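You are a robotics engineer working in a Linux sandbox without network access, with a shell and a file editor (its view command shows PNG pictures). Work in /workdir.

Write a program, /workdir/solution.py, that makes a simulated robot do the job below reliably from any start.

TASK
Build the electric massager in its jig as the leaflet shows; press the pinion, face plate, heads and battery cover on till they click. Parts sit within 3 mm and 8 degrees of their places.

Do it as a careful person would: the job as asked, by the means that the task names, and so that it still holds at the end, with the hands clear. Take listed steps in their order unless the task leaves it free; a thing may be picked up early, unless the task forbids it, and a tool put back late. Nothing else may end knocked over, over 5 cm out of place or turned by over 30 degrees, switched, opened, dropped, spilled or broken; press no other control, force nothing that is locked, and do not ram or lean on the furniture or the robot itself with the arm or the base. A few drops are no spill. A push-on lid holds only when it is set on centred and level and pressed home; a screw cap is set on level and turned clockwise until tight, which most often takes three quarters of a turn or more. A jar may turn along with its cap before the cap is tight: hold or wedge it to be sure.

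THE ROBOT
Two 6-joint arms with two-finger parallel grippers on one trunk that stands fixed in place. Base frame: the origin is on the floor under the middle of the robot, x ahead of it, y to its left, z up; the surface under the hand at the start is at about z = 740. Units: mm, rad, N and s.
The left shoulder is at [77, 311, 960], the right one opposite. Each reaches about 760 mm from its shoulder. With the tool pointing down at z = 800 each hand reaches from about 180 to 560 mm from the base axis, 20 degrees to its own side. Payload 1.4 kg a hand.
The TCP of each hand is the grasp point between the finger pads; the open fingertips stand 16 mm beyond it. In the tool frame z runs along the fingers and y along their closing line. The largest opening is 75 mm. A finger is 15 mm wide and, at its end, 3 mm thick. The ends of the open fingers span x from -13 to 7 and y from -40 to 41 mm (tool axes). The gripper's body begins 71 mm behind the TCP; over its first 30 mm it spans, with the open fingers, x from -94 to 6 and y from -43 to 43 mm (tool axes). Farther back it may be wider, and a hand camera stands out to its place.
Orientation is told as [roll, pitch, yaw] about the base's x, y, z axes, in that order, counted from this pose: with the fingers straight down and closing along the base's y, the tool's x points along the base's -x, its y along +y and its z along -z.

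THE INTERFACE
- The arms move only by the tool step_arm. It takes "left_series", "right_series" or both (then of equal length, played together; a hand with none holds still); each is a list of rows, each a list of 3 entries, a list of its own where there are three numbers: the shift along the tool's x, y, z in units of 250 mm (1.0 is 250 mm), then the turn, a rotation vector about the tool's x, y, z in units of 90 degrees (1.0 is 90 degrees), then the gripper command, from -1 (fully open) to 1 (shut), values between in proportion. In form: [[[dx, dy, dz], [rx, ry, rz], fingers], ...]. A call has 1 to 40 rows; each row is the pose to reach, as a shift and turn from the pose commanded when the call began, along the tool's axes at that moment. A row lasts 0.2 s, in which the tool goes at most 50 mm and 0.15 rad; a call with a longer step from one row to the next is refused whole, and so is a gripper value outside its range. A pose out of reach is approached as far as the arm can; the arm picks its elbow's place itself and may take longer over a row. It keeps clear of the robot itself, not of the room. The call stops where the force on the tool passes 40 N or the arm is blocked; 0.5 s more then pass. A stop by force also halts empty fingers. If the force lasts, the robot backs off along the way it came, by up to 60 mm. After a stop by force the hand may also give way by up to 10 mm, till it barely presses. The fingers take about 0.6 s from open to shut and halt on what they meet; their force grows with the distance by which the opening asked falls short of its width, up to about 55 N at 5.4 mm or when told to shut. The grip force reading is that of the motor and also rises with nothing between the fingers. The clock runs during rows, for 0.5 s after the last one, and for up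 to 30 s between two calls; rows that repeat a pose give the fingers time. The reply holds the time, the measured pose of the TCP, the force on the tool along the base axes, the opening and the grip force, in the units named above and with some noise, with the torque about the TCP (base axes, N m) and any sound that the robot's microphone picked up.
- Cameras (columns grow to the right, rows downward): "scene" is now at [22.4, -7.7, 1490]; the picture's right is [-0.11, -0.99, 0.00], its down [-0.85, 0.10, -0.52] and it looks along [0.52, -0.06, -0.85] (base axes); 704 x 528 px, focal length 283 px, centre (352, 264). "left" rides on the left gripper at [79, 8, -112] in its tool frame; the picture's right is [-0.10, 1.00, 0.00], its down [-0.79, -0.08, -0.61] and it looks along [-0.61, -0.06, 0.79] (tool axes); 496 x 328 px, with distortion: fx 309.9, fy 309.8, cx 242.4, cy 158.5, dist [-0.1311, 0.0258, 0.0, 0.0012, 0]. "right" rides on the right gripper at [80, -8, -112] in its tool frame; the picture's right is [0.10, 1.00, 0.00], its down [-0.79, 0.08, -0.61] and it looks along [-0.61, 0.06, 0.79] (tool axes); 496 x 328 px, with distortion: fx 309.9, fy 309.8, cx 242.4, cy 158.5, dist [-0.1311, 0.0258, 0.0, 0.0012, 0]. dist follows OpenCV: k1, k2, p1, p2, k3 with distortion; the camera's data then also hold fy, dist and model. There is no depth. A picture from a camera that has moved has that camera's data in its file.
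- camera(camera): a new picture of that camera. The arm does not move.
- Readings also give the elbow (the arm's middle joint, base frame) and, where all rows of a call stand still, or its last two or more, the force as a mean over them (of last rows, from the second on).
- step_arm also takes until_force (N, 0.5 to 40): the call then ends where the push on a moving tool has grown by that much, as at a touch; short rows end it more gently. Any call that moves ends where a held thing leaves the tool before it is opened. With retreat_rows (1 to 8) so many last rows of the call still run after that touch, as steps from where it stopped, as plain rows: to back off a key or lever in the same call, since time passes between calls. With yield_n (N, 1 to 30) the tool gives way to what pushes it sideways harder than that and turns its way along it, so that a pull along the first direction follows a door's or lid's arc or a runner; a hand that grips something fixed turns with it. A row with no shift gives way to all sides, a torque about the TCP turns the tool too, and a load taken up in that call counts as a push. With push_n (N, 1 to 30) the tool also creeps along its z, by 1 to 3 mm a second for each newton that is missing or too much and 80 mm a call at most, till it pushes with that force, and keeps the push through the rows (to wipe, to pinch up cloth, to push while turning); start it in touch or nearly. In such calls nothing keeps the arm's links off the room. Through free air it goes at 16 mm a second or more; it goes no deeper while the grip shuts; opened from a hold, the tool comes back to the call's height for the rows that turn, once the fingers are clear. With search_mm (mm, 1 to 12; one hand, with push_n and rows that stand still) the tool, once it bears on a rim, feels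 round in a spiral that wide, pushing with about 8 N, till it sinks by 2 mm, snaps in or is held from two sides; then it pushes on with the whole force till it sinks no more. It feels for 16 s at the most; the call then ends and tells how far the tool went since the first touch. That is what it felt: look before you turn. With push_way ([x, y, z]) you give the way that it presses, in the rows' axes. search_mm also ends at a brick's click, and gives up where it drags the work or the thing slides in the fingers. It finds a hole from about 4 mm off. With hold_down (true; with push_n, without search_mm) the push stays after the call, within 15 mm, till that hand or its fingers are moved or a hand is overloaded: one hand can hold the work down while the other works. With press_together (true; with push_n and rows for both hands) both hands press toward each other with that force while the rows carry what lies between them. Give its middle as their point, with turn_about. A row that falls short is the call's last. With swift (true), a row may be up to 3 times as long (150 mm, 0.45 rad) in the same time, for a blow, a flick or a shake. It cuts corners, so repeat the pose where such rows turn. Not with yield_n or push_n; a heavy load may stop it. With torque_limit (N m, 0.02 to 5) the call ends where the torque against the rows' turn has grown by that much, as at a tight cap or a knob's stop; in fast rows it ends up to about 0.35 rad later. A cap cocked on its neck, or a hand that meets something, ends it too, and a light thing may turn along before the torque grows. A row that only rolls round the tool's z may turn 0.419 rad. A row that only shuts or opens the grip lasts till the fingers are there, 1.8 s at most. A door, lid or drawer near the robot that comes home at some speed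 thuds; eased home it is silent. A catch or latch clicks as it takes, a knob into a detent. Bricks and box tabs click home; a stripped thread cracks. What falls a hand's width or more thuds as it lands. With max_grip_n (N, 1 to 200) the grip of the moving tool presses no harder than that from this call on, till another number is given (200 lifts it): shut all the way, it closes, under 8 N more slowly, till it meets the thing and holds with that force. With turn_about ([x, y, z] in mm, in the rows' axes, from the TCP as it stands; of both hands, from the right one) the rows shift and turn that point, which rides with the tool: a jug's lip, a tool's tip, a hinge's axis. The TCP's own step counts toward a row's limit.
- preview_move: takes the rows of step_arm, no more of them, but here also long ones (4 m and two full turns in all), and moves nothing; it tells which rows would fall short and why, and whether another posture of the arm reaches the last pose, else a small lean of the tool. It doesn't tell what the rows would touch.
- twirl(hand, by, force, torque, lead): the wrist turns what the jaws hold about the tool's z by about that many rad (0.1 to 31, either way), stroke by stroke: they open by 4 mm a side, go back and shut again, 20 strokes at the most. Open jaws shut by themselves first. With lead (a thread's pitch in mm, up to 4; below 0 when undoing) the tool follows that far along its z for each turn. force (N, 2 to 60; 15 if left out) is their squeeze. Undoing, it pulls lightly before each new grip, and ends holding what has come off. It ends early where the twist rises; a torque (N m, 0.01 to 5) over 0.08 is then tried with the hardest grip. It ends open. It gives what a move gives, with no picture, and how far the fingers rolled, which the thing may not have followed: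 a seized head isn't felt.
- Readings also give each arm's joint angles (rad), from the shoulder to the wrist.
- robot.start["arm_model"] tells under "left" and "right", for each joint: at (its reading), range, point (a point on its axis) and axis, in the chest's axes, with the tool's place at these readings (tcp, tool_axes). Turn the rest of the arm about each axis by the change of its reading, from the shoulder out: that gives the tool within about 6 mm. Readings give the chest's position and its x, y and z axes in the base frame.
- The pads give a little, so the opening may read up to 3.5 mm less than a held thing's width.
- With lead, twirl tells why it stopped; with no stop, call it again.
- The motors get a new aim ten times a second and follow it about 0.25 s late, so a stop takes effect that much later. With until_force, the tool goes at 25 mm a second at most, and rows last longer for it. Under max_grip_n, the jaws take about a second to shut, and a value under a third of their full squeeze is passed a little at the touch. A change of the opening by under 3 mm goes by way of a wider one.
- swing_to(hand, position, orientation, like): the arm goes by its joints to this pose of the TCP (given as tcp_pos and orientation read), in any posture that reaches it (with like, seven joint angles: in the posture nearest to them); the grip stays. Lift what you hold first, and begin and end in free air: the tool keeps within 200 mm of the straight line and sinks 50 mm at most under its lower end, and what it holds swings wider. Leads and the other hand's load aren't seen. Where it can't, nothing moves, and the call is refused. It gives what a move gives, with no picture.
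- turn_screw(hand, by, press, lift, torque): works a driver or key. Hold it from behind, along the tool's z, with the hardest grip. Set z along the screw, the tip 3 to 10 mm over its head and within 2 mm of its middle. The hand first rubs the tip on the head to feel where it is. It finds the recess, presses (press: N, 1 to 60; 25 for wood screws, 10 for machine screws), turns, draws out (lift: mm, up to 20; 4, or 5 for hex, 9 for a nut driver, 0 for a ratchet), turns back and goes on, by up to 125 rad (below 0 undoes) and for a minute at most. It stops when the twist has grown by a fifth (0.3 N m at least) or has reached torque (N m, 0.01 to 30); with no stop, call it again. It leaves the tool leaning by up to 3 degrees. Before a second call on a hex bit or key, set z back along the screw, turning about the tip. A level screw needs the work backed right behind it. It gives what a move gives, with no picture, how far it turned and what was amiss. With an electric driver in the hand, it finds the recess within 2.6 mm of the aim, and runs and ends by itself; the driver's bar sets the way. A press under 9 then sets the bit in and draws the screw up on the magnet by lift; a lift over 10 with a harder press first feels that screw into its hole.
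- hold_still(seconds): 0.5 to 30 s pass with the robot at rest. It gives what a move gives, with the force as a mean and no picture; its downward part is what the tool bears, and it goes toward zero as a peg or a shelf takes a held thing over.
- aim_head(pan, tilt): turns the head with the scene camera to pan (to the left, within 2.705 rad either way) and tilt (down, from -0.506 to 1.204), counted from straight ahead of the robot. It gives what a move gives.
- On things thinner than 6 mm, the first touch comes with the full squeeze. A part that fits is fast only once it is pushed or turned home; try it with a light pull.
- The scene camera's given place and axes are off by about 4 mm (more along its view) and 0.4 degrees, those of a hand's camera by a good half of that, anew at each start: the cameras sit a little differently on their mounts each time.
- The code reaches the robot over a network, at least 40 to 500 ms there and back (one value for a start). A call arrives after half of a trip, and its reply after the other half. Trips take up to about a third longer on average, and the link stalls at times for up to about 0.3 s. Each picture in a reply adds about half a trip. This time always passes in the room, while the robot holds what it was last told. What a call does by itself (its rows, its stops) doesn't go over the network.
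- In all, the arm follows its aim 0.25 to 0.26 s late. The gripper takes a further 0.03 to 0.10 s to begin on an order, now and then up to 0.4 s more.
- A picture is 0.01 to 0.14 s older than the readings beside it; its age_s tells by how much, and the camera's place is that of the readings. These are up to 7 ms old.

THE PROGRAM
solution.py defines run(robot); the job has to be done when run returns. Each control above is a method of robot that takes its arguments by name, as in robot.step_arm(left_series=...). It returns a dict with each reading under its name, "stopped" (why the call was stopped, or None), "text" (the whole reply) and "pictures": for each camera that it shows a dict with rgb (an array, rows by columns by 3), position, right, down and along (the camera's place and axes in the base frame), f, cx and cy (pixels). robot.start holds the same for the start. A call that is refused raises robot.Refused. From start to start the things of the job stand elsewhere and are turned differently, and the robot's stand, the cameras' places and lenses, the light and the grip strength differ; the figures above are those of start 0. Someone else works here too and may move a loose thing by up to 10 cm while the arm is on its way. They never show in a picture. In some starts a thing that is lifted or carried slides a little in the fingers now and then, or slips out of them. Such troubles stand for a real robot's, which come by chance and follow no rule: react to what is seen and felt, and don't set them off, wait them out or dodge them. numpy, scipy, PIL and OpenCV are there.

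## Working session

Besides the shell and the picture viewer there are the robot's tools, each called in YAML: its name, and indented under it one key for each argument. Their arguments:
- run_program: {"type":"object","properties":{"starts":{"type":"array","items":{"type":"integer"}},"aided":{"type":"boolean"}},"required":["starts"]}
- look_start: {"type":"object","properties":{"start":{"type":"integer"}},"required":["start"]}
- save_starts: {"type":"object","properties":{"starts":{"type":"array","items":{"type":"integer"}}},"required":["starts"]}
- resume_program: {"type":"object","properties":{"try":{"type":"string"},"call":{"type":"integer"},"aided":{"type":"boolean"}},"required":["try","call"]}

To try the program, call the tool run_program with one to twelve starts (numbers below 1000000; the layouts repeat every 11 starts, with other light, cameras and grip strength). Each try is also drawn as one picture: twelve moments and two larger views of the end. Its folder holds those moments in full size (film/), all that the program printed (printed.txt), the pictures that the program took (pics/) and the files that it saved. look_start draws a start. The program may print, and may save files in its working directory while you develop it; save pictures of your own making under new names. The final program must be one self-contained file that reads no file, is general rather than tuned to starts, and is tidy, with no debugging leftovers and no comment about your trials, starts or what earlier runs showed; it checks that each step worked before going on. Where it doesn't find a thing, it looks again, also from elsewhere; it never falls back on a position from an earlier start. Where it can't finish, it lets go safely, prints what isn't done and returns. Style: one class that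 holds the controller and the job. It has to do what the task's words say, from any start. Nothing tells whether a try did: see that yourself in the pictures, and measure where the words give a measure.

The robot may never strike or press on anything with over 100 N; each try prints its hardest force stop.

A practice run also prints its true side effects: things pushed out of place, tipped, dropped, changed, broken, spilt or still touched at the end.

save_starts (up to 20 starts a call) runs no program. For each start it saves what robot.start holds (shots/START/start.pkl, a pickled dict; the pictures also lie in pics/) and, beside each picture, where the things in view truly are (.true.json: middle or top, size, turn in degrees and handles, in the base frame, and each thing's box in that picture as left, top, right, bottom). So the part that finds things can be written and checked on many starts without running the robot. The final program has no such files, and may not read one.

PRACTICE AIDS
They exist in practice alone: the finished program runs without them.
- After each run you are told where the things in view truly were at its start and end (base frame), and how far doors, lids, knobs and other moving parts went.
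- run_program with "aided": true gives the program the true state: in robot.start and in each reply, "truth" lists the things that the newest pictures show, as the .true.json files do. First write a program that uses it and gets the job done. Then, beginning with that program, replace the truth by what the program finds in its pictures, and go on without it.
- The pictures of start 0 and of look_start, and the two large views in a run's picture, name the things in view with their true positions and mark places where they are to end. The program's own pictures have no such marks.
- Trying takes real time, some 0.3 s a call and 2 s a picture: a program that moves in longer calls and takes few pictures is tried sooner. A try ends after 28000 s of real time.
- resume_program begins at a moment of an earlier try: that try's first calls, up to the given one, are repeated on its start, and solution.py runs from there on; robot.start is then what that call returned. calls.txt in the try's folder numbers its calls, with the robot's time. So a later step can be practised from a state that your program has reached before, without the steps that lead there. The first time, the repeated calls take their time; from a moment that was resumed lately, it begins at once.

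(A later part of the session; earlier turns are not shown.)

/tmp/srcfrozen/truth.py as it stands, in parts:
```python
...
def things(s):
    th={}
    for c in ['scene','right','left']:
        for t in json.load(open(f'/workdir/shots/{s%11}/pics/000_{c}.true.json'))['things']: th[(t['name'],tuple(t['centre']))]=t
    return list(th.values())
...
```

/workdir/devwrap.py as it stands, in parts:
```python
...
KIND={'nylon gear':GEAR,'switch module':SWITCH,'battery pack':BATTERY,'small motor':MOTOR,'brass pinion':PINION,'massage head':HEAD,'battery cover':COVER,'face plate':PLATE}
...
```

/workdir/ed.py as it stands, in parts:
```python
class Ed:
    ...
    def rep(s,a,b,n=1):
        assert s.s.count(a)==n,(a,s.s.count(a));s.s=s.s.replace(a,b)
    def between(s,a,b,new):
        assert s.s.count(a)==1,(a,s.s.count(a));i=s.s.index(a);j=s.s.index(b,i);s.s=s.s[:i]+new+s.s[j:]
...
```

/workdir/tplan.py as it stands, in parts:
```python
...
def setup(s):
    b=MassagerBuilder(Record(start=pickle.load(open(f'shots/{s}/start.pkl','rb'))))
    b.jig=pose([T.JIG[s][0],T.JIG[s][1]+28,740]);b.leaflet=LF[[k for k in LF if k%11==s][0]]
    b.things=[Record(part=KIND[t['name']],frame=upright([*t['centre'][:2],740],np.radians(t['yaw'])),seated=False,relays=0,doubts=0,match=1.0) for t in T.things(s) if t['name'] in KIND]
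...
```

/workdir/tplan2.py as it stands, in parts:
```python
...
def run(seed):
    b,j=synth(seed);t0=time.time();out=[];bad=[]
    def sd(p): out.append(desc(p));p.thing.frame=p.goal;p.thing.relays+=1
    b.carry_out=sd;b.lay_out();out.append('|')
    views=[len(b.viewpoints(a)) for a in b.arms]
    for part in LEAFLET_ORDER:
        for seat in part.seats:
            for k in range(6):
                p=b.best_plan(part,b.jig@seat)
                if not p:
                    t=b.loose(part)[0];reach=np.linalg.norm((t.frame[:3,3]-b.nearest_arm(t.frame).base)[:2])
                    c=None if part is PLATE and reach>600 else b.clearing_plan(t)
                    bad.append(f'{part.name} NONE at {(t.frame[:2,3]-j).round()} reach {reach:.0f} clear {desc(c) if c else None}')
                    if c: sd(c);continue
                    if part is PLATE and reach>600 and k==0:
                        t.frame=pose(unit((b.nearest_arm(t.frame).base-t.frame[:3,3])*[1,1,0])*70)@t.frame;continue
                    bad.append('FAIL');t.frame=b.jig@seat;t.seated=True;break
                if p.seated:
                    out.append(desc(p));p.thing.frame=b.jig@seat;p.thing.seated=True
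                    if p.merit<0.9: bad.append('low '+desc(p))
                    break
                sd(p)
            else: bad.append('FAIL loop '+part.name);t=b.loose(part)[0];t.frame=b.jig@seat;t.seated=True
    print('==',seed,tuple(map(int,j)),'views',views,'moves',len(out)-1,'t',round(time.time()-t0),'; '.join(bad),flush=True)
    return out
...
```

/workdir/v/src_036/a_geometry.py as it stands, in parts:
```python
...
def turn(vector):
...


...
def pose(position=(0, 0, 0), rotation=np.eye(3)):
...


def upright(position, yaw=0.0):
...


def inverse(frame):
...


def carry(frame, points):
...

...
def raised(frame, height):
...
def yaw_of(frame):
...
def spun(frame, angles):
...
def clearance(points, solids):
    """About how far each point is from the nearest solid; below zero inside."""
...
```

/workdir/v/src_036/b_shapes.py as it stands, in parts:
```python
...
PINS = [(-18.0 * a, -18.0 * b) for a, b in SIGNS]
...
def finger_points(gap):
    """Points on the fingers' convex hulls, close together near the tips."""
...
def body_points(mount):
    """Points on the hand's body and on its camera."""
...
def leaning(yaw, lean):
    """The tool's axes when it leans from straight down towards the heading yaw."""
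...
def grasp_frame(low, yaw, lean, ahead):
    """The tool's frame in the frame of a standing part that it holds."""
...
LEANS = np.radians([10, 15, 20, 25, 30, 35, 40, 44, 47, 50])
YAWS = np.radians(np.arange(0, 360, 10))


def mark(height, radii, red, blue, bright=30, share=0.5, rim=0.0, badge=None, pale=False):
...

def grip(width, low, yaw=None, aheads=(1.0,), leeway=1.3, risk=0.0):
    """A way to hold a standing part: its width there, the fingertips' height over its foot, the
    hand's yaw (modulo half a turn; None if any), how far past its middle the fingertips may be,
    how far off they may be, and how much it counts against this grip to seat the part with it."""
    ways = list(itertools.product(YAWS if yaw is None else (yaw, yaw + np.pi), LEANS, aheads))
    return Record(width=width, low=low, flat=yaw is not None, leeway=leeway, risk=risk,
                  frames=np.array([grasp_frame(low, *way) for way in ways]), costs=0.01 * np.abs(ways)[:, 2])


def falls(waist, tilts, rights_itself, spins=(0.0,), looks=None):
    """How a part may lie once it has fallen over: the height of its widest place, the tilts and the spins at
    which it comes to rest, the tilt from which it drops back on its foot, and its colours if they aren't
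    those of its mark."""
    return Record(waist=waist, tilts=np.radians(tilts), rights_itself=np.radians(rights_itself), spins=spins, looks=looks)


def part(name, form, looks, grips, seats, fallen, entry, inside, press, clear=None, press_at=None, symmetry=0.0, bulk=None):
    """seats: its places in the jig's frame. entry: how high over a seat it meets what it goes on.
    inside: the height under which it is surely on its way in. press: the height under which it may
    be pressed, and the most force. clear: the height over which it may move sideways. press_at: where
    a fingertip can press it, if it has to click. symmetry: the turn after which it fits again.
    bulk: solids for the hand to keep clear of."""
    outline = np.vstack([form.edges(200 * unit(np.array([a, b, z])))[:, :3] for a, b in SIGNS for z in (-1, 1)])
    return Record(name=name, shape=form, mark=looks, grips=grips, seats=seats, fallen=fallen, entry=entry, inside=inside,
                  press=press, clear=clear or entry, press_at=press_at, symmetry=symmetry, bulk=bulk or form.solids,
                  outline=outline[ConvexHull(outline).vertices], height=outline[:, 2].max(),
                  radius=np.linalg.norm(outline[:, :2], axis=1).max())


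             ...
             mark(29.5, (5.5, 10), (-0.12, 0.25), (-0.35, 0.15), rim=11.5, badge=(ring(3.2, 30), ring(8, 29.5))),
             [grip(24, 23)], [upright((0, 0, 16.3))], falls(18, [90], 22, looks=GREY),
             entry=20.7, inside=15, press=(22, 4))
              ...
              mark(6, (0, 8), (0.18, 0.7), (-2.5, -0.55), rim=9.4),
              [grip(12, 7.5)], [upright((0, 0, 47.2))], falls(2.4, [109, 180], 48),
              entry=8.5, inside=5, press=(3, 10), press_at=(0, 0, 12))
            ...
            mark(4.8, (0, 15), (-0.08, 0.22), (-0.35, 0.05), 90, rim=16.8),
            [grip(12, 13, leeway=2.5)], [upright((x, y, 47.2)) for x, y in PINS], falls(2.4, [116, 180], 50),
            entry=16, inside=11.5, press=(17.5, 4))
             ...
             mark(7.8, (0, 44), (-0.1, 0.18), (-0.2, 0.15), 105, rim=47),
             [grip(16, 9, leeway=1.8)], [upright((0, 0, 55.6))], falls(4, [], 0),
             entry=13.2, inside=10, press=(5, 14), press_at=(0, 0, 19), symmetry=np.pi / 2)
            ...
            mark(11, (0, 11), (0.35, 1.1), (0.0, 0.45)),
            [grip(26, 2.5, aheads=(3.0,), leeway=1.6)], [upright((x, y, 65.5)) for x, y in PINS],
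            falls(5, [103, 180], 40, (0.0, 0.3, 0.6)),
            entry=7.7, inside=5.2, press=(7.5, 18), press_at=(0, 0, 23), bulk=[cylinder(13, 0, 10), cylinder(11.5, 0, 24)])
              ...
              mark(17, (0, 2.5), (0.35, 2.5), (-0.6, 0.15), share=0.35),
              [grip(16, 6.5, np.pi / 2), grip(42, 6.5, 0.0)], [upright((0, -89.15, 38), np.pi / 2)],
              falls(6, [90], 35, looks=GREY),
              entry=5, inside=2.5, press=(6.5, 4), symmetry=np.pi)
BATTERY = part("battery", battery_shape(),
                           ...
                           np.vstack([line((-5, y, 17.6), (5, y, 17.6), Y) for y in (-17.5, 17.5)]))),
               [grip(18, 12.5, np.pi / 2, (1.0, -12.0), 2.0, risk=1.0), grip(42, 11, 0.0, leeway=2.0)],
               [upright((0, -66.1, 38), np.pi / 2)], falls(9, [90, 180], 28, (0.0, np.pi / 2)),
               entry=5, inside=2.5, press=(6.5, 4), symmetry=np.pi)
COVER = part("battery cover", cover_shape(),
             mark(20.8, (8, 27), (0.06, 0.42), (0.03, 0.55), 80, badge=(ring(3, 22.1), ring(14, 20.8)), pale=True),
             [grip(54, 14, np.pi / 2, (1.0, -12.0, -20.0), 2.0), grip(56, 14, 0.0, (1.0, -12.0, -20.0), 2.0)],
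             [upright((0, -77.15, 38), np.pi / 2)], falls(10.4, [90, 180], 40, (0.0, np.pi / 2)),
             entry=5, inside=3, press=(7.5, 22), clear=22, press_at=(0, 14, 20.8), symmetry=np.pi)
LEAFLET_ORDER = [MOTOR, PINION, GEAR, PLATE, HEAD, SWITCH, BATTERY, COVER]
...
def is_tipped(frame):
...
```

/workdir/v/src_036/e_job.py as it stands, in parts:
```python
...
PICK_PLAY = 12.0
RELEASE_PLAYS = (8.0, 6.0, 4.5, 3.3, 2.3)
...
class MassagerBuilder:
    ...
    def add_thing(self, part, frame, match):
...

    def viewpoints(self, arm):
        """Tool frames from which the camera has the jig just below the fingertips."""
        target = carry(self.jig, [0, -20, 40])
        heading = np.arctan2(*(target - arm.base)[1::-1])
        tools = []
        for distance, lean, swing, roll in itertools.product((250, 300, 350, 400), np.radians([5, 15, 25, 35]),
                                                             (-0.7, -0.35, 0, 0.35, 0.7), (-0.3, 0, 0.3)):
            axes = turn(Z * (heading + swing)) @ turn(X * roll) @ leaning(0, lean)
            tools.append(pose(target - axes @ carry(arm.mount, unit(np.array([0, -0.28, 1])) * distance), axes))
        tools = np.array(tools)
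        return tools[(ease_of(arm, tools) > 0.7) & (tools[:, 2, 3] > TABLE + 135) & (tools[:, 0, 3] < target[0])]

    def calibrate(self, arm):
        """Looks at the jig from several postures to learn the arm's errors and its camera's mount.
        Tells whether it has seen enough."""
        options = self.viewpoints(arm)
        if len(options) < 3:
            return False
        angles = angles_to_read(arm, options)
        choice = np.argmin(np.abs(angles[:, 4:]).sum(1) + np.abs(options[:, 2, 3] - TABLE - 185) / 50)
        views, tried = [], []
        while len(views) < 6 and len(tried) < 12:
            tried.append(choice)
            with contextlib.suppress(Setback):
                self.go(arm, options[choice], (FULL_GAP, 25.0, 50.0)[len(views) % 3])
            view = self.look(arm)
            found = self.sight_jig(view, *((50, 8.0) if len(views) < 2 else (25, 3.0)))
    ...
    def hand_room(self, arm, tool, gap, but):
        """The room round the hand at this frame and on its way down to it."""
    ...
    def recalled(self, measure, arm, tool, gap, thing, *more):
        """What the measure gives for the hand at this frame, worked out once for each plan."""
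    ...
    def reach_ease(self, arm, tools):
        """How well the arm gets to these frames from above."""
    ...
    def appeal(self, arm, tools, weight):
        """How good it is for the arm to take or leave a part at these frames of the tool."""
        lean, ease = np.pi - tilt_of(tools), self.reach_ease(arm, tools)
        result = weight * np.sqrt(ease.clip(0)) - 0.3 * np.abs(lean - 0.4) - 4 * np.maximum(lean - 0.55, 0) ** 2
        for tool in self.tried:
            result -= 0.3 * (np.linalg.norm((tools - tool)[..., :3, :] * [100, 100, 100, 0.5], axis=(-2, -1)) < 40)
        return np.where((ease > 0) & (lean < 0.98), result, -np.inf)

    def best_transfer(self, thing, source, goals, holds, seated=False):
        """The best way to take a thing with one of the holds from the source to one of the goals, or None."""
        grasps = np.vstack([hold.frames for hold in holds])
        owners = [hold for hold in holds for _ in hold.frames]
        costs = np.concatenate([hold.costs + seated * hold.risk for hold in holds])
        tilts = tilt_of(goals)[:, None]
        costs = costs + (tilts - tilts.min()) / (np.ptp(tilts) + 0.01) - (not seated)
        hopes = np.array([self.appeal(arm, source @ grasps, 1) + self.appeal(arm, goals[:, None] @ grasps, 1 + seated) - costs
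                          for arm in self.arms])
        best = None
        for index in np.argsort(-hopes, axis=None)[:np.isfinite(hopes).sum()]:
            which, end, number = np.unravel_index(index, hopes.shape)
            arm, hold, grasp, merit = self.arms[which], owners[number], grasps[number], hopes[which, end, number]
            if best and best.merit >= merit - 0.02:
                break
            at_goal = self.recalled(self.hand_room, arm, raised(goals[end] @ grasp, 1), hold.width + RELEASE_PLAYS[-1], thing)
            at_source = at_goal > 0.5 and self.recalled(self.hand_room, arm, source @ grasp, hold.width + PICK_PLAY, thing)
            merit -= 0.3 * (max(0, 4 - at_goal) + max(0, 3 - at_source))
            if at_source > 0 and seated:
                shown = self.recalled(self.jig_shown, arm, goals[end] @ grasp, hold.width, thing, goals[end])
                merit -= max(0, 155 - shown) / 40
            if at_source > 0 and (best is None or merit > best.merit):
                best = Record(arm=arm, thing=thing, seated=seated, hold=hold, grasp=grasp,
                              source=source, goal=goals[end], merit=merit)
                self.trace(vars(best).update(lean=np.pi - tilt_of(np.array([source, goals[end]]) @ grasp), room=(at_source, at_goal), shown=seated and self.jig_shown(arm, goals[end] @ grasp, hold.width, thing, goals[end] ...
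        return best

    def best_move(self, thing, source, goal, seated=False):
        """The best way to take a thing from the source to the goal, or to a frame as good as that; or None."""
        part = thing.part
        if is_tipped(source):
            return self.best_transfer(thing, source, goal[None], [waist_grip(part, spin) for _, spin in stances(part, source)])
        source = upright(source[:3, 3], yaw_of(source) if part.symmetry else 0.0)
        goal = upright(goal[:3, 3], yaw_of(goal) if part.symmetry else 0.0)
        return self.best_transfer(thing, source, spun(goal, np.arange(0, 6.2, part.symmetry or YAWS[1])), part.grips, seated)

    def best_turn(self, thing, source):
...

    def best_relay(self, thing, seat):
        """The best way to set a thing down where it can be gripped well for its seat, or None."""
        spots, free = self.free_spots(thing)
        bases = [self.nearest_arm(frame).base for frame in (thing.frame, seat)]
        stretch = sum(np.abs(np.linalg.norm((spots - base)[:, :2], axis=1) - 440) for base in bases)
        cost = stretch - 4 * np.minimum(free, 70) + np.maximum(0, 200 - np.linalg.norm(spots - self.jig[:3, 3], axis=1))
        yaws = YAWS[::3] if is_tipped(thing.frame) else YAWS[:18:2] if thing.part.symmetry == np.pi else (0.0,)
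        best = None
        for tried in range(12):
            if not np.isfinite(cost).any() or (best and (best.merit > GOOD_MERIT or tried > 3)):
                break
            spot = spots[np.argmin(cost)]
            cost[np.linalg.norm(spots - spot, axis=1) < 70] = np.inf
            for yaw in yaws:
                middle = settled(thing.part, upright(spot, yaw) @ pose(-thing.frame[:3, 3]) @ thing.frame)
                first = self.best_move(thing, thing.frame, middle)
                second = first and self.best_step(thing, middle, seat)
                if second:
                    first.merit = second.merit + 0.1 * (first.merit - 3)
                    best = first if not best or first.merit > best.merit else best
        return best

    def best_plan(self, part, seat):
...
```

View /workdir/v/m.png

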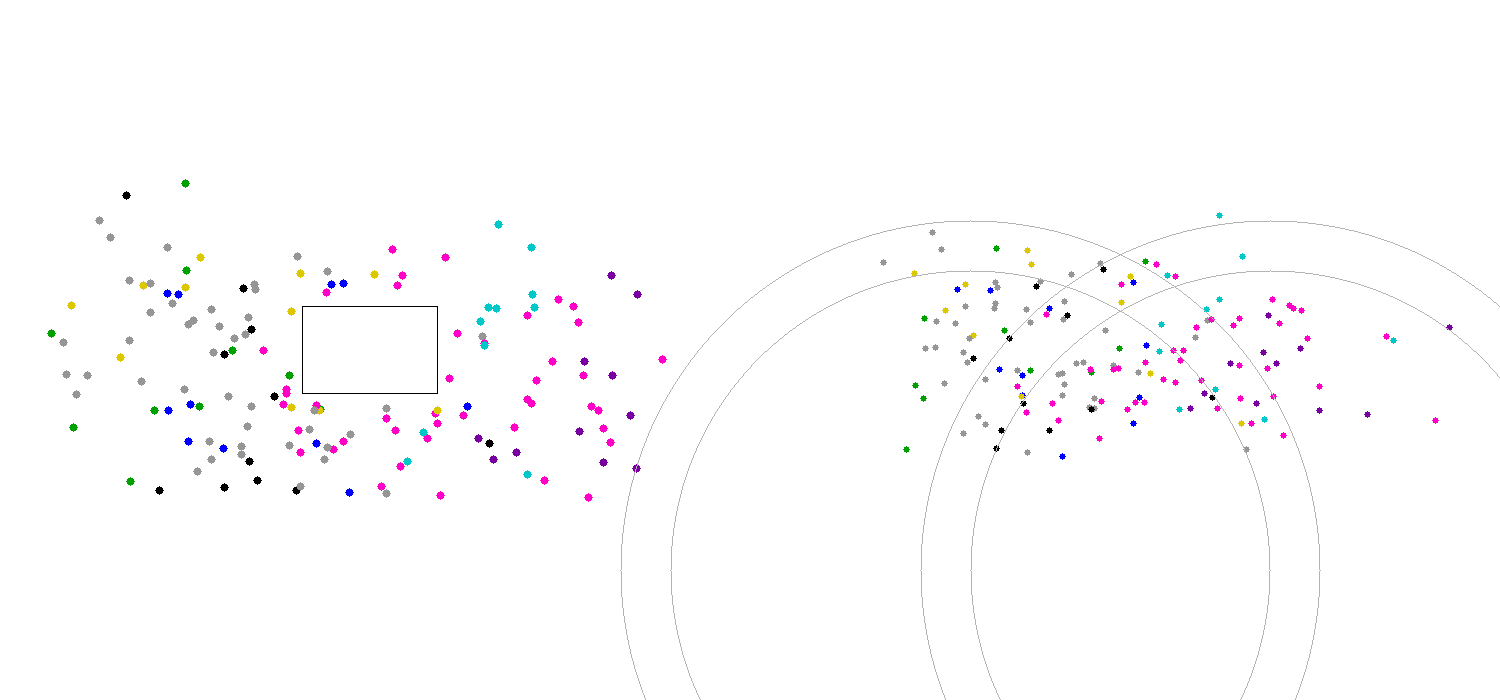

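```bash
cd /workdir && grep -n "def leaning" -A12 src/*.py | cut -d- -f3- | head -20; sed -n 165,255p src/b_shapes.py
```

```text
src/b_shapes.py:226:def leaning(yaw, lean):
    """The tool's axes when it leans from straight down towards the heading yaw."""
    return turn(Z * yaw) @ turn(Y * (np.pi - lean))


def touching(point, axes):
    """The frame of a tool with these axes whose shut fingertips touch the point."""
    return pose(point - axes @ FINGER_APEX, axes)


def grasp_frame(low, yaw, lean, ahead):
    """The tool's frame in the frame of a standing part that it holds."""
    axes = leaning(yaw, lean)
FINGER_TIP = np.array([1.5, 0, 15.6])
FINGER_PAD = np.array([1.5, 0, 11.5])
# Cuts through a finger: z, the x of its near and far side, and how thick it is at each.
FINGER_CUTS = np.array([[16, 7, -4.3, 1.8, 1.8], [1.3, 6.3, -18, 4.8, 3], [-12, 5.7, -30, 7.6, 4],
                        [-50, 6, -64, 23.2, 15], [-71, 6, -84, 28, 28]])
HAND_BODY = [(-94, 6, -45, 45, -101, -71), (-80, -8, -36, 36, -200, -101), (6, 80, -22, 22, -150, -125)]


def finger_cut(z, gap, side, cuts=FINGER_CUTS):
    """The four corners of a finger's cut at z."""
    near, far, thick_near, thick_far = (np.interp(-z, -cuts[:, 0], column) for column in cuts.T[1:])
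    return np.array([(x, side * (gap / 2 + out), z) for x, out in ((near, 0), (near, thick_near), (far, thick_far), (far, 0))])


@functools.cache
def hand_solids(gap):
    fingers = [hull(np.vstack([finger_cut(z, gap, side) for z in span]))
               for side in (-1, 1) for span in ((16, 1.3, -12), (-12, -50, -71))]
    return fingers + [block(*box) for box in HAND_BODY] + [block(-60, 8, -75, 75, -80, -60)]


@functools.cache
def finger_points(gap):
    """Points on the fingers' convex hulls, close together near the tips."""
    points = []
    for side, z in itertools.product((-1, 1), np.r_[16:-14:-2.5, -16:-72:-6]):
        corners = finger_cut(z, gap, side, FINGER_CUTS[[0, 3, 4]] + [0, 0, 0, 0.7, 0.7])
        for a, b in zip(corners, np.roll(corners, 1, 0)):
            count = int(np.linalg.norm(b - a) / (3 if z > -15 else 9)) + 1
            points.append(a + np.arange(count)[:, None] / count * (b - a))
    return np.vstack(points)


def body_points(mount):
    """Points on the hand's body and on its camera."""
    boxes = [list(itertools.product(*(np.linspace(box[k], box[k + 1], count) for k, count in zip((0, 2, 4), counts))))
             for box, counts in zip(HAND_BODY, [(7, 9, 2), (3, 3, 3), (3, 3, 3)])]
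    camera = itertools.product((-21, 0, 21), (-21, 0, 21), (-23, 1))
    return np.vstack(boxes + [carry(mount, list(camera))])


def finger_shape(gap):
    """The fingers' outlines as their own camera sees them."""
    outer = [(6.94, 1.49, 15), (5.58, 7.57, -11.96), (5.9, 23.19, -50)]
    inner = [(-4.24, 0, 15.93), (-17.95, 0.06, 1.33), (-45, 1.85, -29)]
    lines = []
    for side in (-1, 1):
        for corners, way in ((outer, side), (inner, -side)):
            corners = [(x, side * (gap / 2 + out), z) for x, out, z in corners]
            lines += [line(a, b, way * Y, -1, 3) for a, b in zip(corners, corners[1:])]
    fixed = np.vstack(lines)
    return shape(lambda eye: fixed, [])


def fit_fingers(views, mount):
    """Where a camera on this mount sees the fingers, against where they should be."""
    own = [Record(**{**vars(view), "frame": mount, "blockers": [], "shape": finger_shape(view.gap)}) for view in views]
    start = pose(np.median([best_shifts(view, view.shape, np.eye(4), 13, 1)[0][1][:3, 3] for view in own], 0))
    return fit(None, own, start, np.eye(4), trust_of(1, 1, 1, 0.05, 0.05, 0.05), (4, 3, 2, 2, 1.5, 1, 1, 0.8)).frame


def leaning(yaw, lean):
    """The tool's axes when it leans from straight down towards the heading yaw."""
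    return turn(Z * yaw) @ turn(Y * (np.pi - lean))


def touching(point, axes):
    """The frame of a tool with these axes whose shut fingertips touch the point."""
    return pose(point - axes @ FINGER_APEX, axes)


def grasp_frame(low, yaw, lean, ahead):
    """The tool's frame in the frame of a standing part that it holds."""
    axes = leaning(yaw, lean)
    position = ahead * np.array([np.cos(yaw), np.sin(yaw), 0]) - axes @ FINGER_TIP
    position[2] = low - (axes @ FINGER_APEX)[2]
    return pose(position, axes)


def squared_up(in_tool, hold):
    """A part's frame in the tool once the pads have closed on it, and so centred and turned it."""
    across = in_tool[1, :3] * [1, 1, 0]
    if hold.flat:
        across = np.round(across)
    rotation = turn(np.cross(in_tool[:3, :3] @ unit(across), Y)) @ in_tool[:3, :3]
    middle = Z * (hold.low + 3)
    return pose(carry(in_tool, middle) * [1, 0, 1] - rotation @ middle, rotation)


def held_trust(tool, part, slack):
    """The information matrix of a held part's frame. It can slide only along the pads."""
```

```bash
cd /workdir && cat > t30.py <<'E'
from tplan import *
b=setup(0);arm=b.arms[0];print(arm.limits.round(2),arm.base,arm.shoulder)
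def maxreach(low,yaw,lean,roll=0):
    g=grasp_frame(low,yaw,lean,1.0)
    rs=np.arange(450,800,3.0);tools=np.array([pose([arm.base[0]+r,arm.base[1],740])@g for r in rs])
    e=b.reach_ease(arm,tools)
    body=carry(g,body_points(arm.mount))[:,2].min();fin=carry(g,finger_points(20))[:,2].min()
    return (rs[e>0].max() if (e>0).any() else 0),body,fin
for lean in (40,45,50,53,56,60,-20,-30,-35,-40,-44):
    print(lean,[(y,int(maxreach(8,np.radians(y),np.radians(lean))[0])) for y in ((0,20,40,60) if lean>0 else (90,100,110,120,130,140,150,160,180))],np.round(maxreach(8,0,np.radians(lean))[1:]))
E
python3 t30.py; grep -n "FINGER_APEX =" src/*.py
```

```text
[[-3.02  2.58]
 [-1.54  2.06]
 [ 0.12  2.81]
 [-1.3   1.78]
 [-1.54  1.54]
 [-2.06  2.06]] [ 59.8 300.1 960.1] 19.9972498109115
40 [(0, 657), (20, 651), (40, 627), (60, 588)] [37.  7.]
45 [(0, 678), (20, 669), (40, 642), (60, 597)] [24.  8.]
50 [(0, 696), (20, 687), (40, 657), (60, 606)] [12.  8.]
53 [(0, 708), (20, 696), (40, 666), (60, 609)] [4. 8.]
56 [(0, 717), (20, 705), (40, 672), (60, 615)] [-5.  8.]
60 [(0, 729), (20, 717), (40, 684), (60, 621)] [-17.   8.]
-20 [(90, 513), (100, 537), (110, 561), (120, 585), (130, 0), (140, 0), (150, 0), (160, 0), (180, 0)] [55.  3.]
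-30 [(90, 504), (100, 534), (110, 567), (120, 597), (130, 0), (140, 0), (150, 0), (160, 0), (180, 0)] [32.  2.]
-35 [(90, 498), (100, 531), (110, 567), (120, 603), (130, 0), (140, 0), (150, 0), (160, 0), (180, 0)] [21.  1.]
-40 [(90, 489), (100, 528), (110, 567), (120, 609), (130, 0), (140, 0), (150, 0), (160, 0), (180, 0)] [9. 0.]
-44 [(90, 483), (100, 525), (110, 567), (120, 609), (130, 0), (140, 0), (150, 0), (160, 0), (180, 0)] [-0. -0.]
src/b_shapes.py:164:FINGER_APEX = np.array([7.0, 0, 15.3])
```

```bash
cd /workdir && cat > treach.py <<'E'
from tplan import *
import collections
POOL=[]
for s in range(11):
    for t in T.things(s):
        if t['name'] in KIND: POOL.append((KIND[t['name']],np.array(t['centre'][:2])-T.JIG[s]))
LEFT=[MOTOR,GEAR,BATTERY,SWITCH,PINION]
B=[setup(s) for s in range(11)];LEAF=[(b.jig.copy(),b.leaflet) for b in B]
def sample(seed):
    g=np.random.default_rng(seed);s=int(g.integers(11));b=B[s]
    j=np.array(T.JIG[g.integers(11)])+50*np.array([g.choice([-1,0,0,0,1]),g.choice([-2,-1,0,1,2])]);j[0]=np.clip(j[0],440,590)
    b.jig=pose([j[0],j[1]+28,740]);sh=b.jig@inverse(LEAF[s][0]);b.leaflet=[(sh@f,so) for f,so in LEAF[s][1]]
    part=POOL[g.integers(len(POOL))][0];left=any(part is p for p in LEFT)
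    pool=[d for p,d in POOL if any(p is q for q in LEFT)==left]
    while True:
        d=pool[g.integers(len(pool))]+g.normal(0,35,2);p=j+d
        reach=min(np.hypot(p[0]-60,p[1]-300),np.hypot(p[0]-60,p[1]+300))
        if p[0]<285 or reach>LIMIT+(part is PLATE)*30 or reach<250: continue
        if np.hypot(max(abs(d[0])-62,0),max(abs(d[1])-96,0))-part.radius<2: continue
        if any(clearance(carry(inverse(f),np.array([[*p,745]])),so).min()<part.radius+20 for f,so in b.leaflet): continue
        break
    b.things=[];b.measured={};b.add_thing(part,upright([*p,740],g.uniform(0,6.28)),1.0)
    return b,b.things[0],j,d,reach
def graspable(b,t):
    src=upright(t.frame[:3,3],yaw_of(t.frame) if t.part.symmetry else 0.0);best=-99
    for hold in t.part.grips:
        for arm in b.arms:
            tools=src@hold.frames;a=b.appeal(arm,tools,1)
            for i in np.argsort(-a)[:np.isfinite(a).sum()]:
                best=max(best,b.hand_room(arm,tools[i],hold.width+PICK_PLAY,t))
                if best>2: return best
    return best
LIMIT=float(sys.argv[3]) if len(sys.argv)>3 else 690
if __name__=='__main__':
    n=0;out=[]
    for seed in range(int(sys.argv[1]),int(sys.argv[2])):
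        b,t,j,d,reach=sample(seed);n+=1
        if reach<520 and np.linalg.norm(d)>170: continue
        r=graspable(b,t)
        if r<=1: out.append(r);print(seed,t.part.name,'jig',j,'d',d.round(),'reach',round(reach),'room',round(r,1),flush=True)
    print('none',sum(r<=0 for r in out),'tight',len(out),'of',n)
E
(OMP_NUM_THREADS=1 timeout 560 python3 treach.py 0 2000 > v/tp_a.txt 2>&1 &) ; time OMP_NUM_THREADS=1 timeout 560 python3 treach.py 2000 4000 > v/tp_b.txt 2>&1; sleep 8; cat v/tp_a.txt v/tp_b.txt | sort -k2,3 | cut -c1-130
```

```text
none 4 tight 5 of 2000
none 7 tight 10 of 2000
2687 battery jig [540  36] d [123.  75.] reach 632 room -0.1
3767 battery jig [590  86] d [122.  98.] reach 663 room 0.6
386 battery jig [590  36] d [98. 49.] reach 664 room -1.1
2063 gear jig [ 590 -114] d [89. 47.] reach 661 room -0.1
3920 gear jig [590 -64] d [88. 44.] reach 679 room -0.2
1279 head jig [540 -14] d [99. 18.] reach 650 room -0.3
2223 head jig [590 186] d [ 114. -122.] reach 685 room 0.9
2421 head jig [590  86] d [ 90. -38.] reach 669 room -0.4
3600 head jig [590  86] d [131.  25.] reach 687 room -0.5
3795 head jig [ 590 -164] d [ 63. 112.] reach 642 room -0.4
3819 head jig [540 -64] d [78. 95.] reach 619 room 0.6
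11 pinion jig [540 -14] d [77. 28.] reach 626 room 0.5
2972 switch jig [ 590 -214] d [111.  88.] reach 664 room -0.2
339 switch jig [590  86] d [113. 119.] reach 650 room -2.5
577 switch jig [ 540 -214] d [140. 228.] reach 683 room -99
real	0m7.851s
user	0m6.599s
sys	0m0.168s
```

```bash
cd /workdir && (OMP_NUM_THREADS=1 timeout 560 python3 treach.py 0 4000 720 > v/tp_a.txt 2>&1 &) ; time OMP_NUM_THREADS=1 timeout 560 python3 treach.py 4000 8000 720 > v/tp_b.txt 2>&1; sleep 4; grep -h none v/tp_a.txt v/tp_b.txt;  cat v/tp_a.txt v/tp_b.txt | grep -v none | awk '{r=$(NF-2); b=int(r/10)*10; k=($NF==-99)?"far":($NF<=0?"blocked":"tight"); c[b" "k]++} END{for(x in c) print x,c[x]}' | sort -n | tr '\n' ';'; echo;  cat v/tp_a.txt v/tp_b.txt | grep -v none | awk '{c[$2]++} END{for(x in c) print x,c[x]}'; sed -n 1,163p src/b_shapes.py | grep -n -A28 "^def jig\|^BASE\|^JIG\|^HOUSING" | head -90
```

```text
none 40 tight 44 of 4000
none 34 tight 39 of 4000
600 far 1;610 tight 1;620 tight 2;630 blocked 1;640 blocked 2;640 tight 1;650 blocked 3;650 tight 1;660 blocked 7;660 far 1;660 tight 3;670 blocked 1;670 far 2;680 blocked 2;680 far 3;680 tight 1;690 blocked 4;690 far 5;700 far 19;710 far 21;720 far 2;
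battery 15
switch 10
pinion 7
motor 6
gear 27
head 18
125:def jig_shapes():
126-    """The jig's base, the housing that lies loose in it, and the two as one. Their frame is on
127-    the table under the cup, with the battery bay towards -y."""
128-    posts = [(30.7, 43.9), (-30.7, 43.9), (48.6, -22.6), (-48.6, -22.6)]
129-    base = np.vstack([rectangle(-62, 62, -124, 68, 7.6, 10, 0, 3)] + [ring(6, 38.9, x, y) for x, y in posts]
130-                     + [ring(4.3, 9.4, x, y, -1) for x in (-50.1, 50.1) for y in (56.15, -112.2)])
131-    housing = np.vstack(
132-        [ring(47, 60, tone=1), ring(44.45, 60, tone=-1), ring(12.5, 37, tone=-1),
133-         rectangle(-25, 25, -101.2, -53.1, 42.9, 2.5, 1), rectangle(-21.65, 21.65, -75.75, -56.45, 42.9, 1.5, -1),
134-         rectangle(-21.65, 21.65, -97.8, -80.5, 42.9, 1.5, -1)]
135-        + [ring(6, 47.2, x, y, 1) for x, y in PINS] + [ring(1.4, 63.2, x, y) for x, y in PINS])
136-
137-    def base_edges(eye):
138-        return np.vstack([base] + [flanks(eye, 6, 14, 36, x, y, 0, 2) for x, y in posts])
139-
140-    def housing_edges(eye):
141-        return np.vstack([housing, flanks(eye, 47, 38, 58)] + [flanks(eye, 2, 50, 61, x, y) for x, y in PINS])
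142-
143-    solids = ([cylinder(47, 15, 60, bore=44.45), cylinder(47, 15, 37), cylinder(40, 7.6, 15),
144-               block(-27, 27, -104, -40, 22, 38), block(-25, 25, -101.2, -53.1, 30, 42.9),
145-               block(-40, 40, -100, -72, 7.6, 22), block(-62, 62, -124, 68, 0, 7.6)]
146-              + [cylinder(6, 7.6, 38.9, x, y) for x, y in posts] + [cylinder(5, 22, 31, x, -86) for x in (-33.8, 33.8)]
147-              + [cylinder(radius, 30, top, x, y) for x, y in PINS for radius, top in ((6, 47.2), (2, 63))])
148-    return (shape(base_edges, solids), shape(housing_edges, solids),
149-            shape(lambda eye: np.vstack([base_edges(eye), housing_edges(eye)]), solids))
150-
151-
152-def with_plate(form):
153-    """The housing's shape once the face plate covers its cup."""
--
159:BASE, HOUSING, JIG = jig_shapes()
160-
161-
162-# ---------------------------------------------------------------- the hand (tool frame)
163-
real	0m12.223s
user	0m10.742s
sys	0m0.133s
```

```bash
cd /workdir && cat > treach2.py <<'E'
from treach import *
def far(width,low,yaws,aheads,rolls=(0,),flat=False):
    leans=[l for l in np.radians(np.arange(36,61,2)) if l<0.89+low/165]
    fr=[]
    for yaw,lean,ah,ro in itertools.product(yaws,leans,aheads,rolls):
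        f=grasp_frame(low,yaw,lean,ah)
        if ro:
            c=carry(f,FINGER_PAD);f=pose(c)@pose(0*Z,turn(np.radians(ro)*np.array([np.cos(yaw),np.sin(yaw),0])))@pose(-c)@f
        fr.append(f)
    return Record(width=width,low=low,frames=np.array(fr))
ALL=np.radians(np.arange(0,360,5))
def Y(c,sl): return np.radians([c+k+s for k in (0,180) for s in sl])
def sets(level):
    ro=(0,) if level<2 else (0,-8,8);big=(0,) if level<2 else (0,-8,8,-16,16);sl=(0,) if level<1 else (0,-10,10,-20,20)
    return {'motor':[far(24,23,ALL,(1,),big)],'gear':[far(12,17,ALL,(2,),big)],'pinion':[far(12,7.5,ALL,(1,),ro)],'head':[far(26,4,ALL,(3,),(0,))],
     'face plate':[far(16,12,ALL,(1,),ro)],'switch':[far(16,7,Y(90,sl),(1,-14),ro),far(42,7,Y(0,(0,)),(1,-3))],
     'battery':[far(18,12.5,Y(90,sl),(1,-14),ro),far(42,12,Y(0,(0,)),(1,-3))],'battery cover':[]}
def ok(b,t,holds,play):
    src=upright(t.frame[:3,3],yaw_of(t.frame) if t.part.symmetry else 0.0);best=-99
    for hold in holds:
        for arm in b.arms:
            tools=src@hold.frames;a=b.reach_ease(arm,tools)
            for i in np.argsort(-a)[:(a>0).sum()]:
                best=max(best,b.hand_room(arm,tools[i],hold.width+play,t))
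                if best>2: return best
    return best
S=[sets(k) for k in range(3)]
cases=[int(l.split()[0]) for f in ('v/tp_a.txt','v/tp_b.txt') for l in open(f) if l[0].isdigit()]
tot=np.zeros(4,int);t690=np.zeros(4,int)
for seed in cases:
    b,t,j,d,reach=sample(seed);r=[graspable(b,t)]+[ok(b,t,s[t.part.name],12) for s in S]
    bad=np.maximum.accumulate(r)<=0.5;tot+=bad;t690+=bad*(reach<690)
    if bad[1]: print(seed,t.part.name,j,d.round(),round(reach),np.round(r,1))
print(tot,t690)
E
time python3 treach2.py 0 0 720 | sort -k2,2 -k1,1n
```

```text
[77 38 29 23] [26 16 10 10]
322 battery cover [590 -14] [ 185. -229.] 717 [-99 -99 -99 -99]
386 battery [590  36] [98. 49.] 664 [-1.1 -0.3  3.2  2.2]
2320 battery [590  36] [113. -11.] 699 [-99.   -1.   -0.3   3.9]
4323 battery cover [590 136] [ 104. -191.] 680 [-99 -99 -99 -99]
4621 battery [590 136] [129.  62.] 667 [-2.  -1.9  4.2  3.6]
5632 battery cover [590 -64] [ 158. -256.] 688 [-99 -99 -99 -99]
5748 battery [590 -64] [123.  21.] 702 [-99.   -2.6  -2.6  -2.6]
6269 battery cover [ 440 -414] [-154. -445.] 603 [-99 -99 -99 -99]
7820 battery [ 590 -214] [128. 109.] 686 [-0.8  0.2  0.2  0.2]
7904 battery cover [540  36] [109. -30.] 658 [  0.2 -99.  -99.  -99. ]
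4656 gear [ 490 -114] [286. 336.] 720 [-99.  -99.  -99.    2.8]
5930 gear [590 -64] [133.  34.] 716 [-99.   -3.7  -3.7  -1.8]
6507 gear [590  36] [141.   7.] 718 [-99.  -99.  -99.    2.2]
6940 gear [540 -14] [233. 232.] 718 [-99.  -99.  -99.    2.5]
7509 gear [590 -14] [187. 341.] 718 [-99.  -99.  -99.    2.7]
2194 head [590  36] [120. -31.] 714 [-99 -99 -99 -99]
2323 head [590 -64] [ 173. -193.] 704 [-99 -99 -99 -99]
2421 head [590  86] [ 90. -38.] 669 [-0.4 -0.2 -0.2 -0.2]
2543 head [590 136] [ 122. -126.] 714 [-99 -99 -99 -99]
2896 head [590 -64] [125.  12.] 700 [-99.   -2.6  -2.6  -2.6]
3327 head [590  36] [134. -67.] 717 [-99 -99 -99 -99]
4453 head [590 -64] [ 187. -189.] 719 [-99 -99 -99 -99]
4498 head [540 -14] [154.   3.] 696 [-99.   -1.4  -1.4  -1.4]
7991 head [ 590 -114] [90. 24.] 655 [-0.5 -0.1 -0.1 -0.1]
930 motor [590  86] [129. -24.] 701 [-99.   -0.6  -0.6   2.9]
11 pinion [540 -14] [77. 28.] 626 [0.5 0.5 0.5 0.5]
253 pinion [590 136] [162. 315.] 708 [-99 -99 -99 -99]
312 pinion [ 590 -114] [137.  85.] 720 [-99 -99 -99 -99]
1717 pinion [ 540 -114] [156. 101.] 698 [-2.5 -2.5 -2.5 -0.7]
339 switch [590  86] [113. 119.] 650 [-2.5 -1.7  6.8  3.5]
2972 switch [ 590 -214] [111.  88.] 664 [-0.2 -0.2 -0.2 -0.2]
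4137 switch [590  36] [117. 120.] 663 [-99.  -99.    4.7   7.3]
5463 switch [ 540 -214] [200. 354.] 698 [-99.  -99.    4.5   3.7]
5657 switch [ 590 -214] [91. 94.] 647 [-1.4 -2.1  2.8  2.7]
5980 switch [ 540 -164] [147.  89.] 666 [-2.8 -0.5  2.3  2.3]
6617 switch [590 136] [144. 391.] 711 [-99.  -99.    4.4   3.9]
6679 switch [540 -14] [238. 286.] 719 [-99.  -99.    4.7   4.2]
7856 switch [ 590 -164] [122.  18.] 670 [-99.  -99.   -1.2  -0.8]
real	0m22.306s
user	0m21.778s
sys	0m0.265s
```

```bash
cd /workdir && sed -n 236,243p src/b_shapes.py && python3 - <<'E'
from ed import Ed
with Ed('b_shapes.py') as e:
    e.rep('''def grasp_frame(low, yaw, lean, ahead):
    """The tool's frame in the frame of a standing part that it holds."""
    axes = leaning(yaw, lean)
''','''def grasp_frame(low, yaw, lean, ahead, skew=0.0):
    """The tool's frame in the frame of a standing part that it grips."""
    axes = leaning(yaw + skew, lean)
''')
    e.between('def grip(width','def falls(','''def grip(width, low, yaw=None, aheads=(1.0,), leeway=1.3, risk=0.0, leans=LEANS, skews=(0.0,)):
    """A way to hold a standing part: its width there, the fingertips' height over its foot, the
    hand's yaw (modulo half a turn; None if any), how far past its middle the fingertips may be,
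    how far off they may be, and how much it counts against this grip to seat the part with it."""
    ways = list(itertools.product(YAWS if yaw is None else (yaw, yaw + np.pi), leans, aheads, skews))
    return Record(width=width, low=low, flat=yaw is not None, leeway=leeway, risk=risk,
                  frames=np.array([grasp_frame(low, *way) for way in ways]), costs=np.abs(ways) @ [0, 0, 0.01, 0.8])


def far_grip(width, low, yaw=None, aheads=(1.0,), skews=(0, 5)):
    """A makeshift grip for fetching a part that the others don't reach. The hand leans till its
    camera is just over the table, and may come askew by so many degrees."""
    return grip(width, low, yaw, aheads, leans=np.arange(0.89 + low / 165, 0.62, -0.04), skews=np.radians(skews))


''')
    e.rep('''def part(name, form, looks, grips, seats, fallen, entry, inside, press, clear=None, press_at=None, symmetry=0.0, bulk=None):''',
          '''def part(name, form, looks, grips, far_grips, seats, fallen, entry, inside, press, clear=None, press_at=None, symmetry=0.0,
         bulk=None):''')
    e.rep('''    return Record(name=name, shape=form, mark=looks, grips=grips, seats=seats, fallen=fallen, entry=entry, inside=inside,
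                  press=press, clear=clear or entry, press_at=press_at, symmetry=symmetry, bulk=bulk or form.solids,
                  outline=outline[ConvexHull(outline).vertices], height=outline[:, 2].max(),
                  radius=np.linalg.norm(outline[:, :2], axis=1).max())''',
'''    return Record(name=name, shape=form, mark=looks, grips=grips, far_grips=far_grips, seats=seats, fallen=fallen,
                  entry=entry, inside=inside, press=press, clear=clear or entry, press_at=press_at, symmetry=symmetry,
                  bulk=bulk or form.solids, outline=outline[ConvexHull(outline).vertices], height=outline[:, 2].max(),
                  radius=np.linalg.norm(outline[:, :2], axis=1).max())''')
    e.rep("[grip(24, 23)], [upright","[grip(24, 23)], [far_grip(24, 22)], [upright")
    e.rep("[grip(12, 7.5)], [upright","[grip(12, 7.5)], [far_grip(12, 7.5)], [upright")
    e.rep("[grip(12, 13, leeway=2.5)], [upright((x, y, 47.2)) for x, y in PINS], falls(2.4, [116, 180], 50),",
          "[grip(12, 13, leeway=2.5)], [far_grip(12, 16, aheads=(2.0,))],\n            [upright((x, y, 47.2)) for x, y in PINS], falls(2.4, [116, 180], 50),")
    e.rep("[grip(16, 9, leeway=1.8)], [upright","[grip(16, 9, leeway=1.8)], [far_grip(16, 10)], [upright")
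    e.rep('''[grip(26, 2.5, aheads=(3.0,), leeway=1.6)], [upright((x, y, 65.5)) for x, y in PINS],
            falls(5''','''[grip(26, 2.5, aheads=(3.0,), leeway=1.6)], [far_grip(26, 3.5, aheads=(3.0,))],
            [upright((x, y, 65.5)) for x, y in PINS], falls(5''')
    e.rep('''[grip(16, 6.5, np.pi / 2), grip(42, 6.5, 0.0)], [upright((0, -89.15, 38), np.pi / 2)],
              falls(6''','''[grip(16, 6.5, np.pi / 2), grip(42, 6.5, 0.0)],
              [far_grip(16, 6.5, np.pi / 2, (1.0, -12.0), SKEWS), far_grip(42, 6.5, 0.0, skews=(0,))],
              [upright((0, -89.15, 38), np.pi / 2)], falls(6''')
    e.rep('''grip(42, 11, 0.0, leeway=2.0)],
''','''grip(42, 11, 0.0, leeway=2.0)],
               [far_grip(18, 12, np.pi / 2, (1.0, -12.0), SKEWS), far_grip(42, 12, 0.0, skews=(0,))],
''')
    e.rep('''(1.0, -12.0, -20.0), 2.0)],
             [upright''','''(1.0, -12.0, -20.0), 2.0)],
             [far_grip(54, 14, np.pi / 2, (-12.0, -20.0), SKEWS[:3]), far_grip(56, 14, 0.0, (-12.0, -20.0), SKEWS[:3])],
             [upright''')
    e.rep("YAWS = np.radians(np.arange(0, 360, 10))\n","YAWS = np.radians(np.arange(0, 360, 10))\nSKEWS = (0, -10, 10, -20, 20)\n")
with Ed('e_job.py') as e:
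    e.rep("(lean < 0.98)","(lean < 1.04)")
    e.rep('''            at_goal = self.recalled(self.hand_room, arm, raised(goals[end] @ grasp, 1), hold.width + RELEASE_PLAYS[-1], thing)
            at_source = at_goal > 0.5 and self.recalled(self.hand_room, arm, source @ grasp, hold.width + PICK_PLAY, thing)
            merit -= 0.3 * (max(0, 4 - at_goal) + max(0, 3 - at_source))
            if at_source > 0 and seated:
''','''            at_source = self.recalled(self.hand_room, arm, source @ grasp, hold.width + PICK_PLAY, thing)
            if at_source <= 0:
                continue
            at_goal = self.recalled(self.hand_room, arm, raised(goals[end] @ grasp, 1), hold.width + RELEASE_PLAYS[-1], thing)
            if at_goal <= 0.5:
                continue
            merit -= 0.3 * (max(0, 4 - at_goal) + max(0, 3 - at_source))
            if seated:
''')
    e.rep("if at_source > 0 and (best is None or merit > best.merit):","if best is None or merit > best.merit:")
    e.rep("def best_move(self, thing, source, goal, seated=False):","def best_move(self, thing, source, goal, seated=False, far=False):")
    e.rep('''        return self.best_transfer(thing, source, spun(goal, np.arange(0, 6.2, part.symmetry or YAWS[1])), part.grips, seated)
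''','''        goals = spun(goal, np.arange(0, 6.2, part.symmetry or YAWS[1]))
        return self.best_transfer(thing, source, goals, part.far_grips if far else part.grips, seated)
''')
    e.rep('''    def best_relay(self, thing, seat):
        """The best way to set a thing down where it can be gripped well for its seat, or None."""
''','''    def best_relay(self, thing, seat, far=False):
        """The best way to set a thing down where it can be gripped well for its seat, or None.
        Its far grips are tried only if the others won't do."""
''')
    e.rep("first = self.best_move(thing, thing.frame, middle)","first = self.best_move(thing, thing.frame, middle, far=far)")
    e.rep('''                    best = first if not best or first.merit > best.merit else best
        return best
''','''                    best = first if not best or first.merit > best.merit else best
        return best if best or far or is_tipped(thing.frame) else self.best_relay(thing, seat, True)
''')
    e.rep('''        """Tool frames from which the camera has the jig just below the fingertips."""''','''        """Tool frames from which the camera has the jig just below the fingertips, at most so far off."""''')
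    e.rep("def viewpoints(self, arm):","def viewpoints(self, arm, farthest):")
    e.rep("itertools.product((250, 300, 350, 400), np.radians([5, 15, 25, 35]),","itertools.product(range(250, farthest + 1, 50), np.radians([5, 15, 25, 35]),")
    e.rep('''        options = self.viewpoints(arm)
        if len(options) < 3:
            return False
''','''        for farthest in range(400, 651, 50):
            options = self.viewpoints(arm, farthest)
            if len(options) >= 25:
                break
        else:
            return False
''')
E
sed -i 's/len(b.viewpoints(a))/len(b.viewpoints(a,400))/' tplan2.py
cat > t31.py <<'E'
from tplan import *
b=setup(0)
for j in [(590,86),(590,186),(590,-164),(590,-214),(590,-314),(540,-314),(540,-414),(440,-414),(640,-14),(390,-14),(340,-14),(440,286),(590,286)]:
    b.jig=pose([j[0],j[1]+28,740]);print(j,[[len(b.viewpoints(a,f)) for f in (400,450,500,550,600,650)] for a in b.arms])
E
python3 t31.py; python3 tplan.py 3 | tr ';' '\n' | grep -i plate
```

```text
def grasp_frame(low, yaw, lean, ahead):
    """The tool's frame in the frame of a standing part that it holds."""
    axes = leaning(yaw, lean)
    position = ahead * np.array([np.cos(yaw), np.sin(yaw), 0]) - axes @ FINGER_TIP
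    position[2] = low - (axes @ FINGER_APEX)[2]
    return pose(position, axes)


(590, 86) [[98, 122, 140, 150, 152, 152], [45, 64, 78, 91, 101, 104]]
(590, 186) [[120, 146, 161, 169, 169, 169], [19, 31, 43, 55, 64, 71]]
(590, -164) [[29, 42, 55, 68, 77, 84], [114, 140, 157, 165, 165, 165]]
(590, -214) [[18, 28, 40, 52, 61, 68], [128, 154, 170, 177, 177, 177]]
(590, -314) [[0, 2, 8, 14, 21, 27], [128, 154, 169, 175, 175, 175]]
(540, -314) [[3, 10, 19, 28, 37, 44], [149, 171, 177, 177, 177, 177]]
(540, -414) [[0, 0, 1, 3, 8, 13], [141, 164, 170, 172, 172, 172]]
(440, -414) [[1, 3, 9, 16, 23, 29], [143, 151, 151, 151, 151, 151]]
(640, -14) [[46, 66, 80, 93, 103, 105], [52, 72, 86, 99, 109, 111]]
(390, -14) [[141, 159, 165, 165, 165, 165], [139, 157, 163, 163, 163, 163]]
(340, -14) [[130, 140, 140, 140, 140, 140], [133, 142, 142, 142, 142, 142]]
(440, 286) [[141, 147, 147, 147, 147, 147], [27, 40, 53, 66, 75, 82]]
(590, 286) [[128, 154, 168, 174, 174, 174], [2, 6, 12, 20, 28, 34]]
 face plate NONE
```

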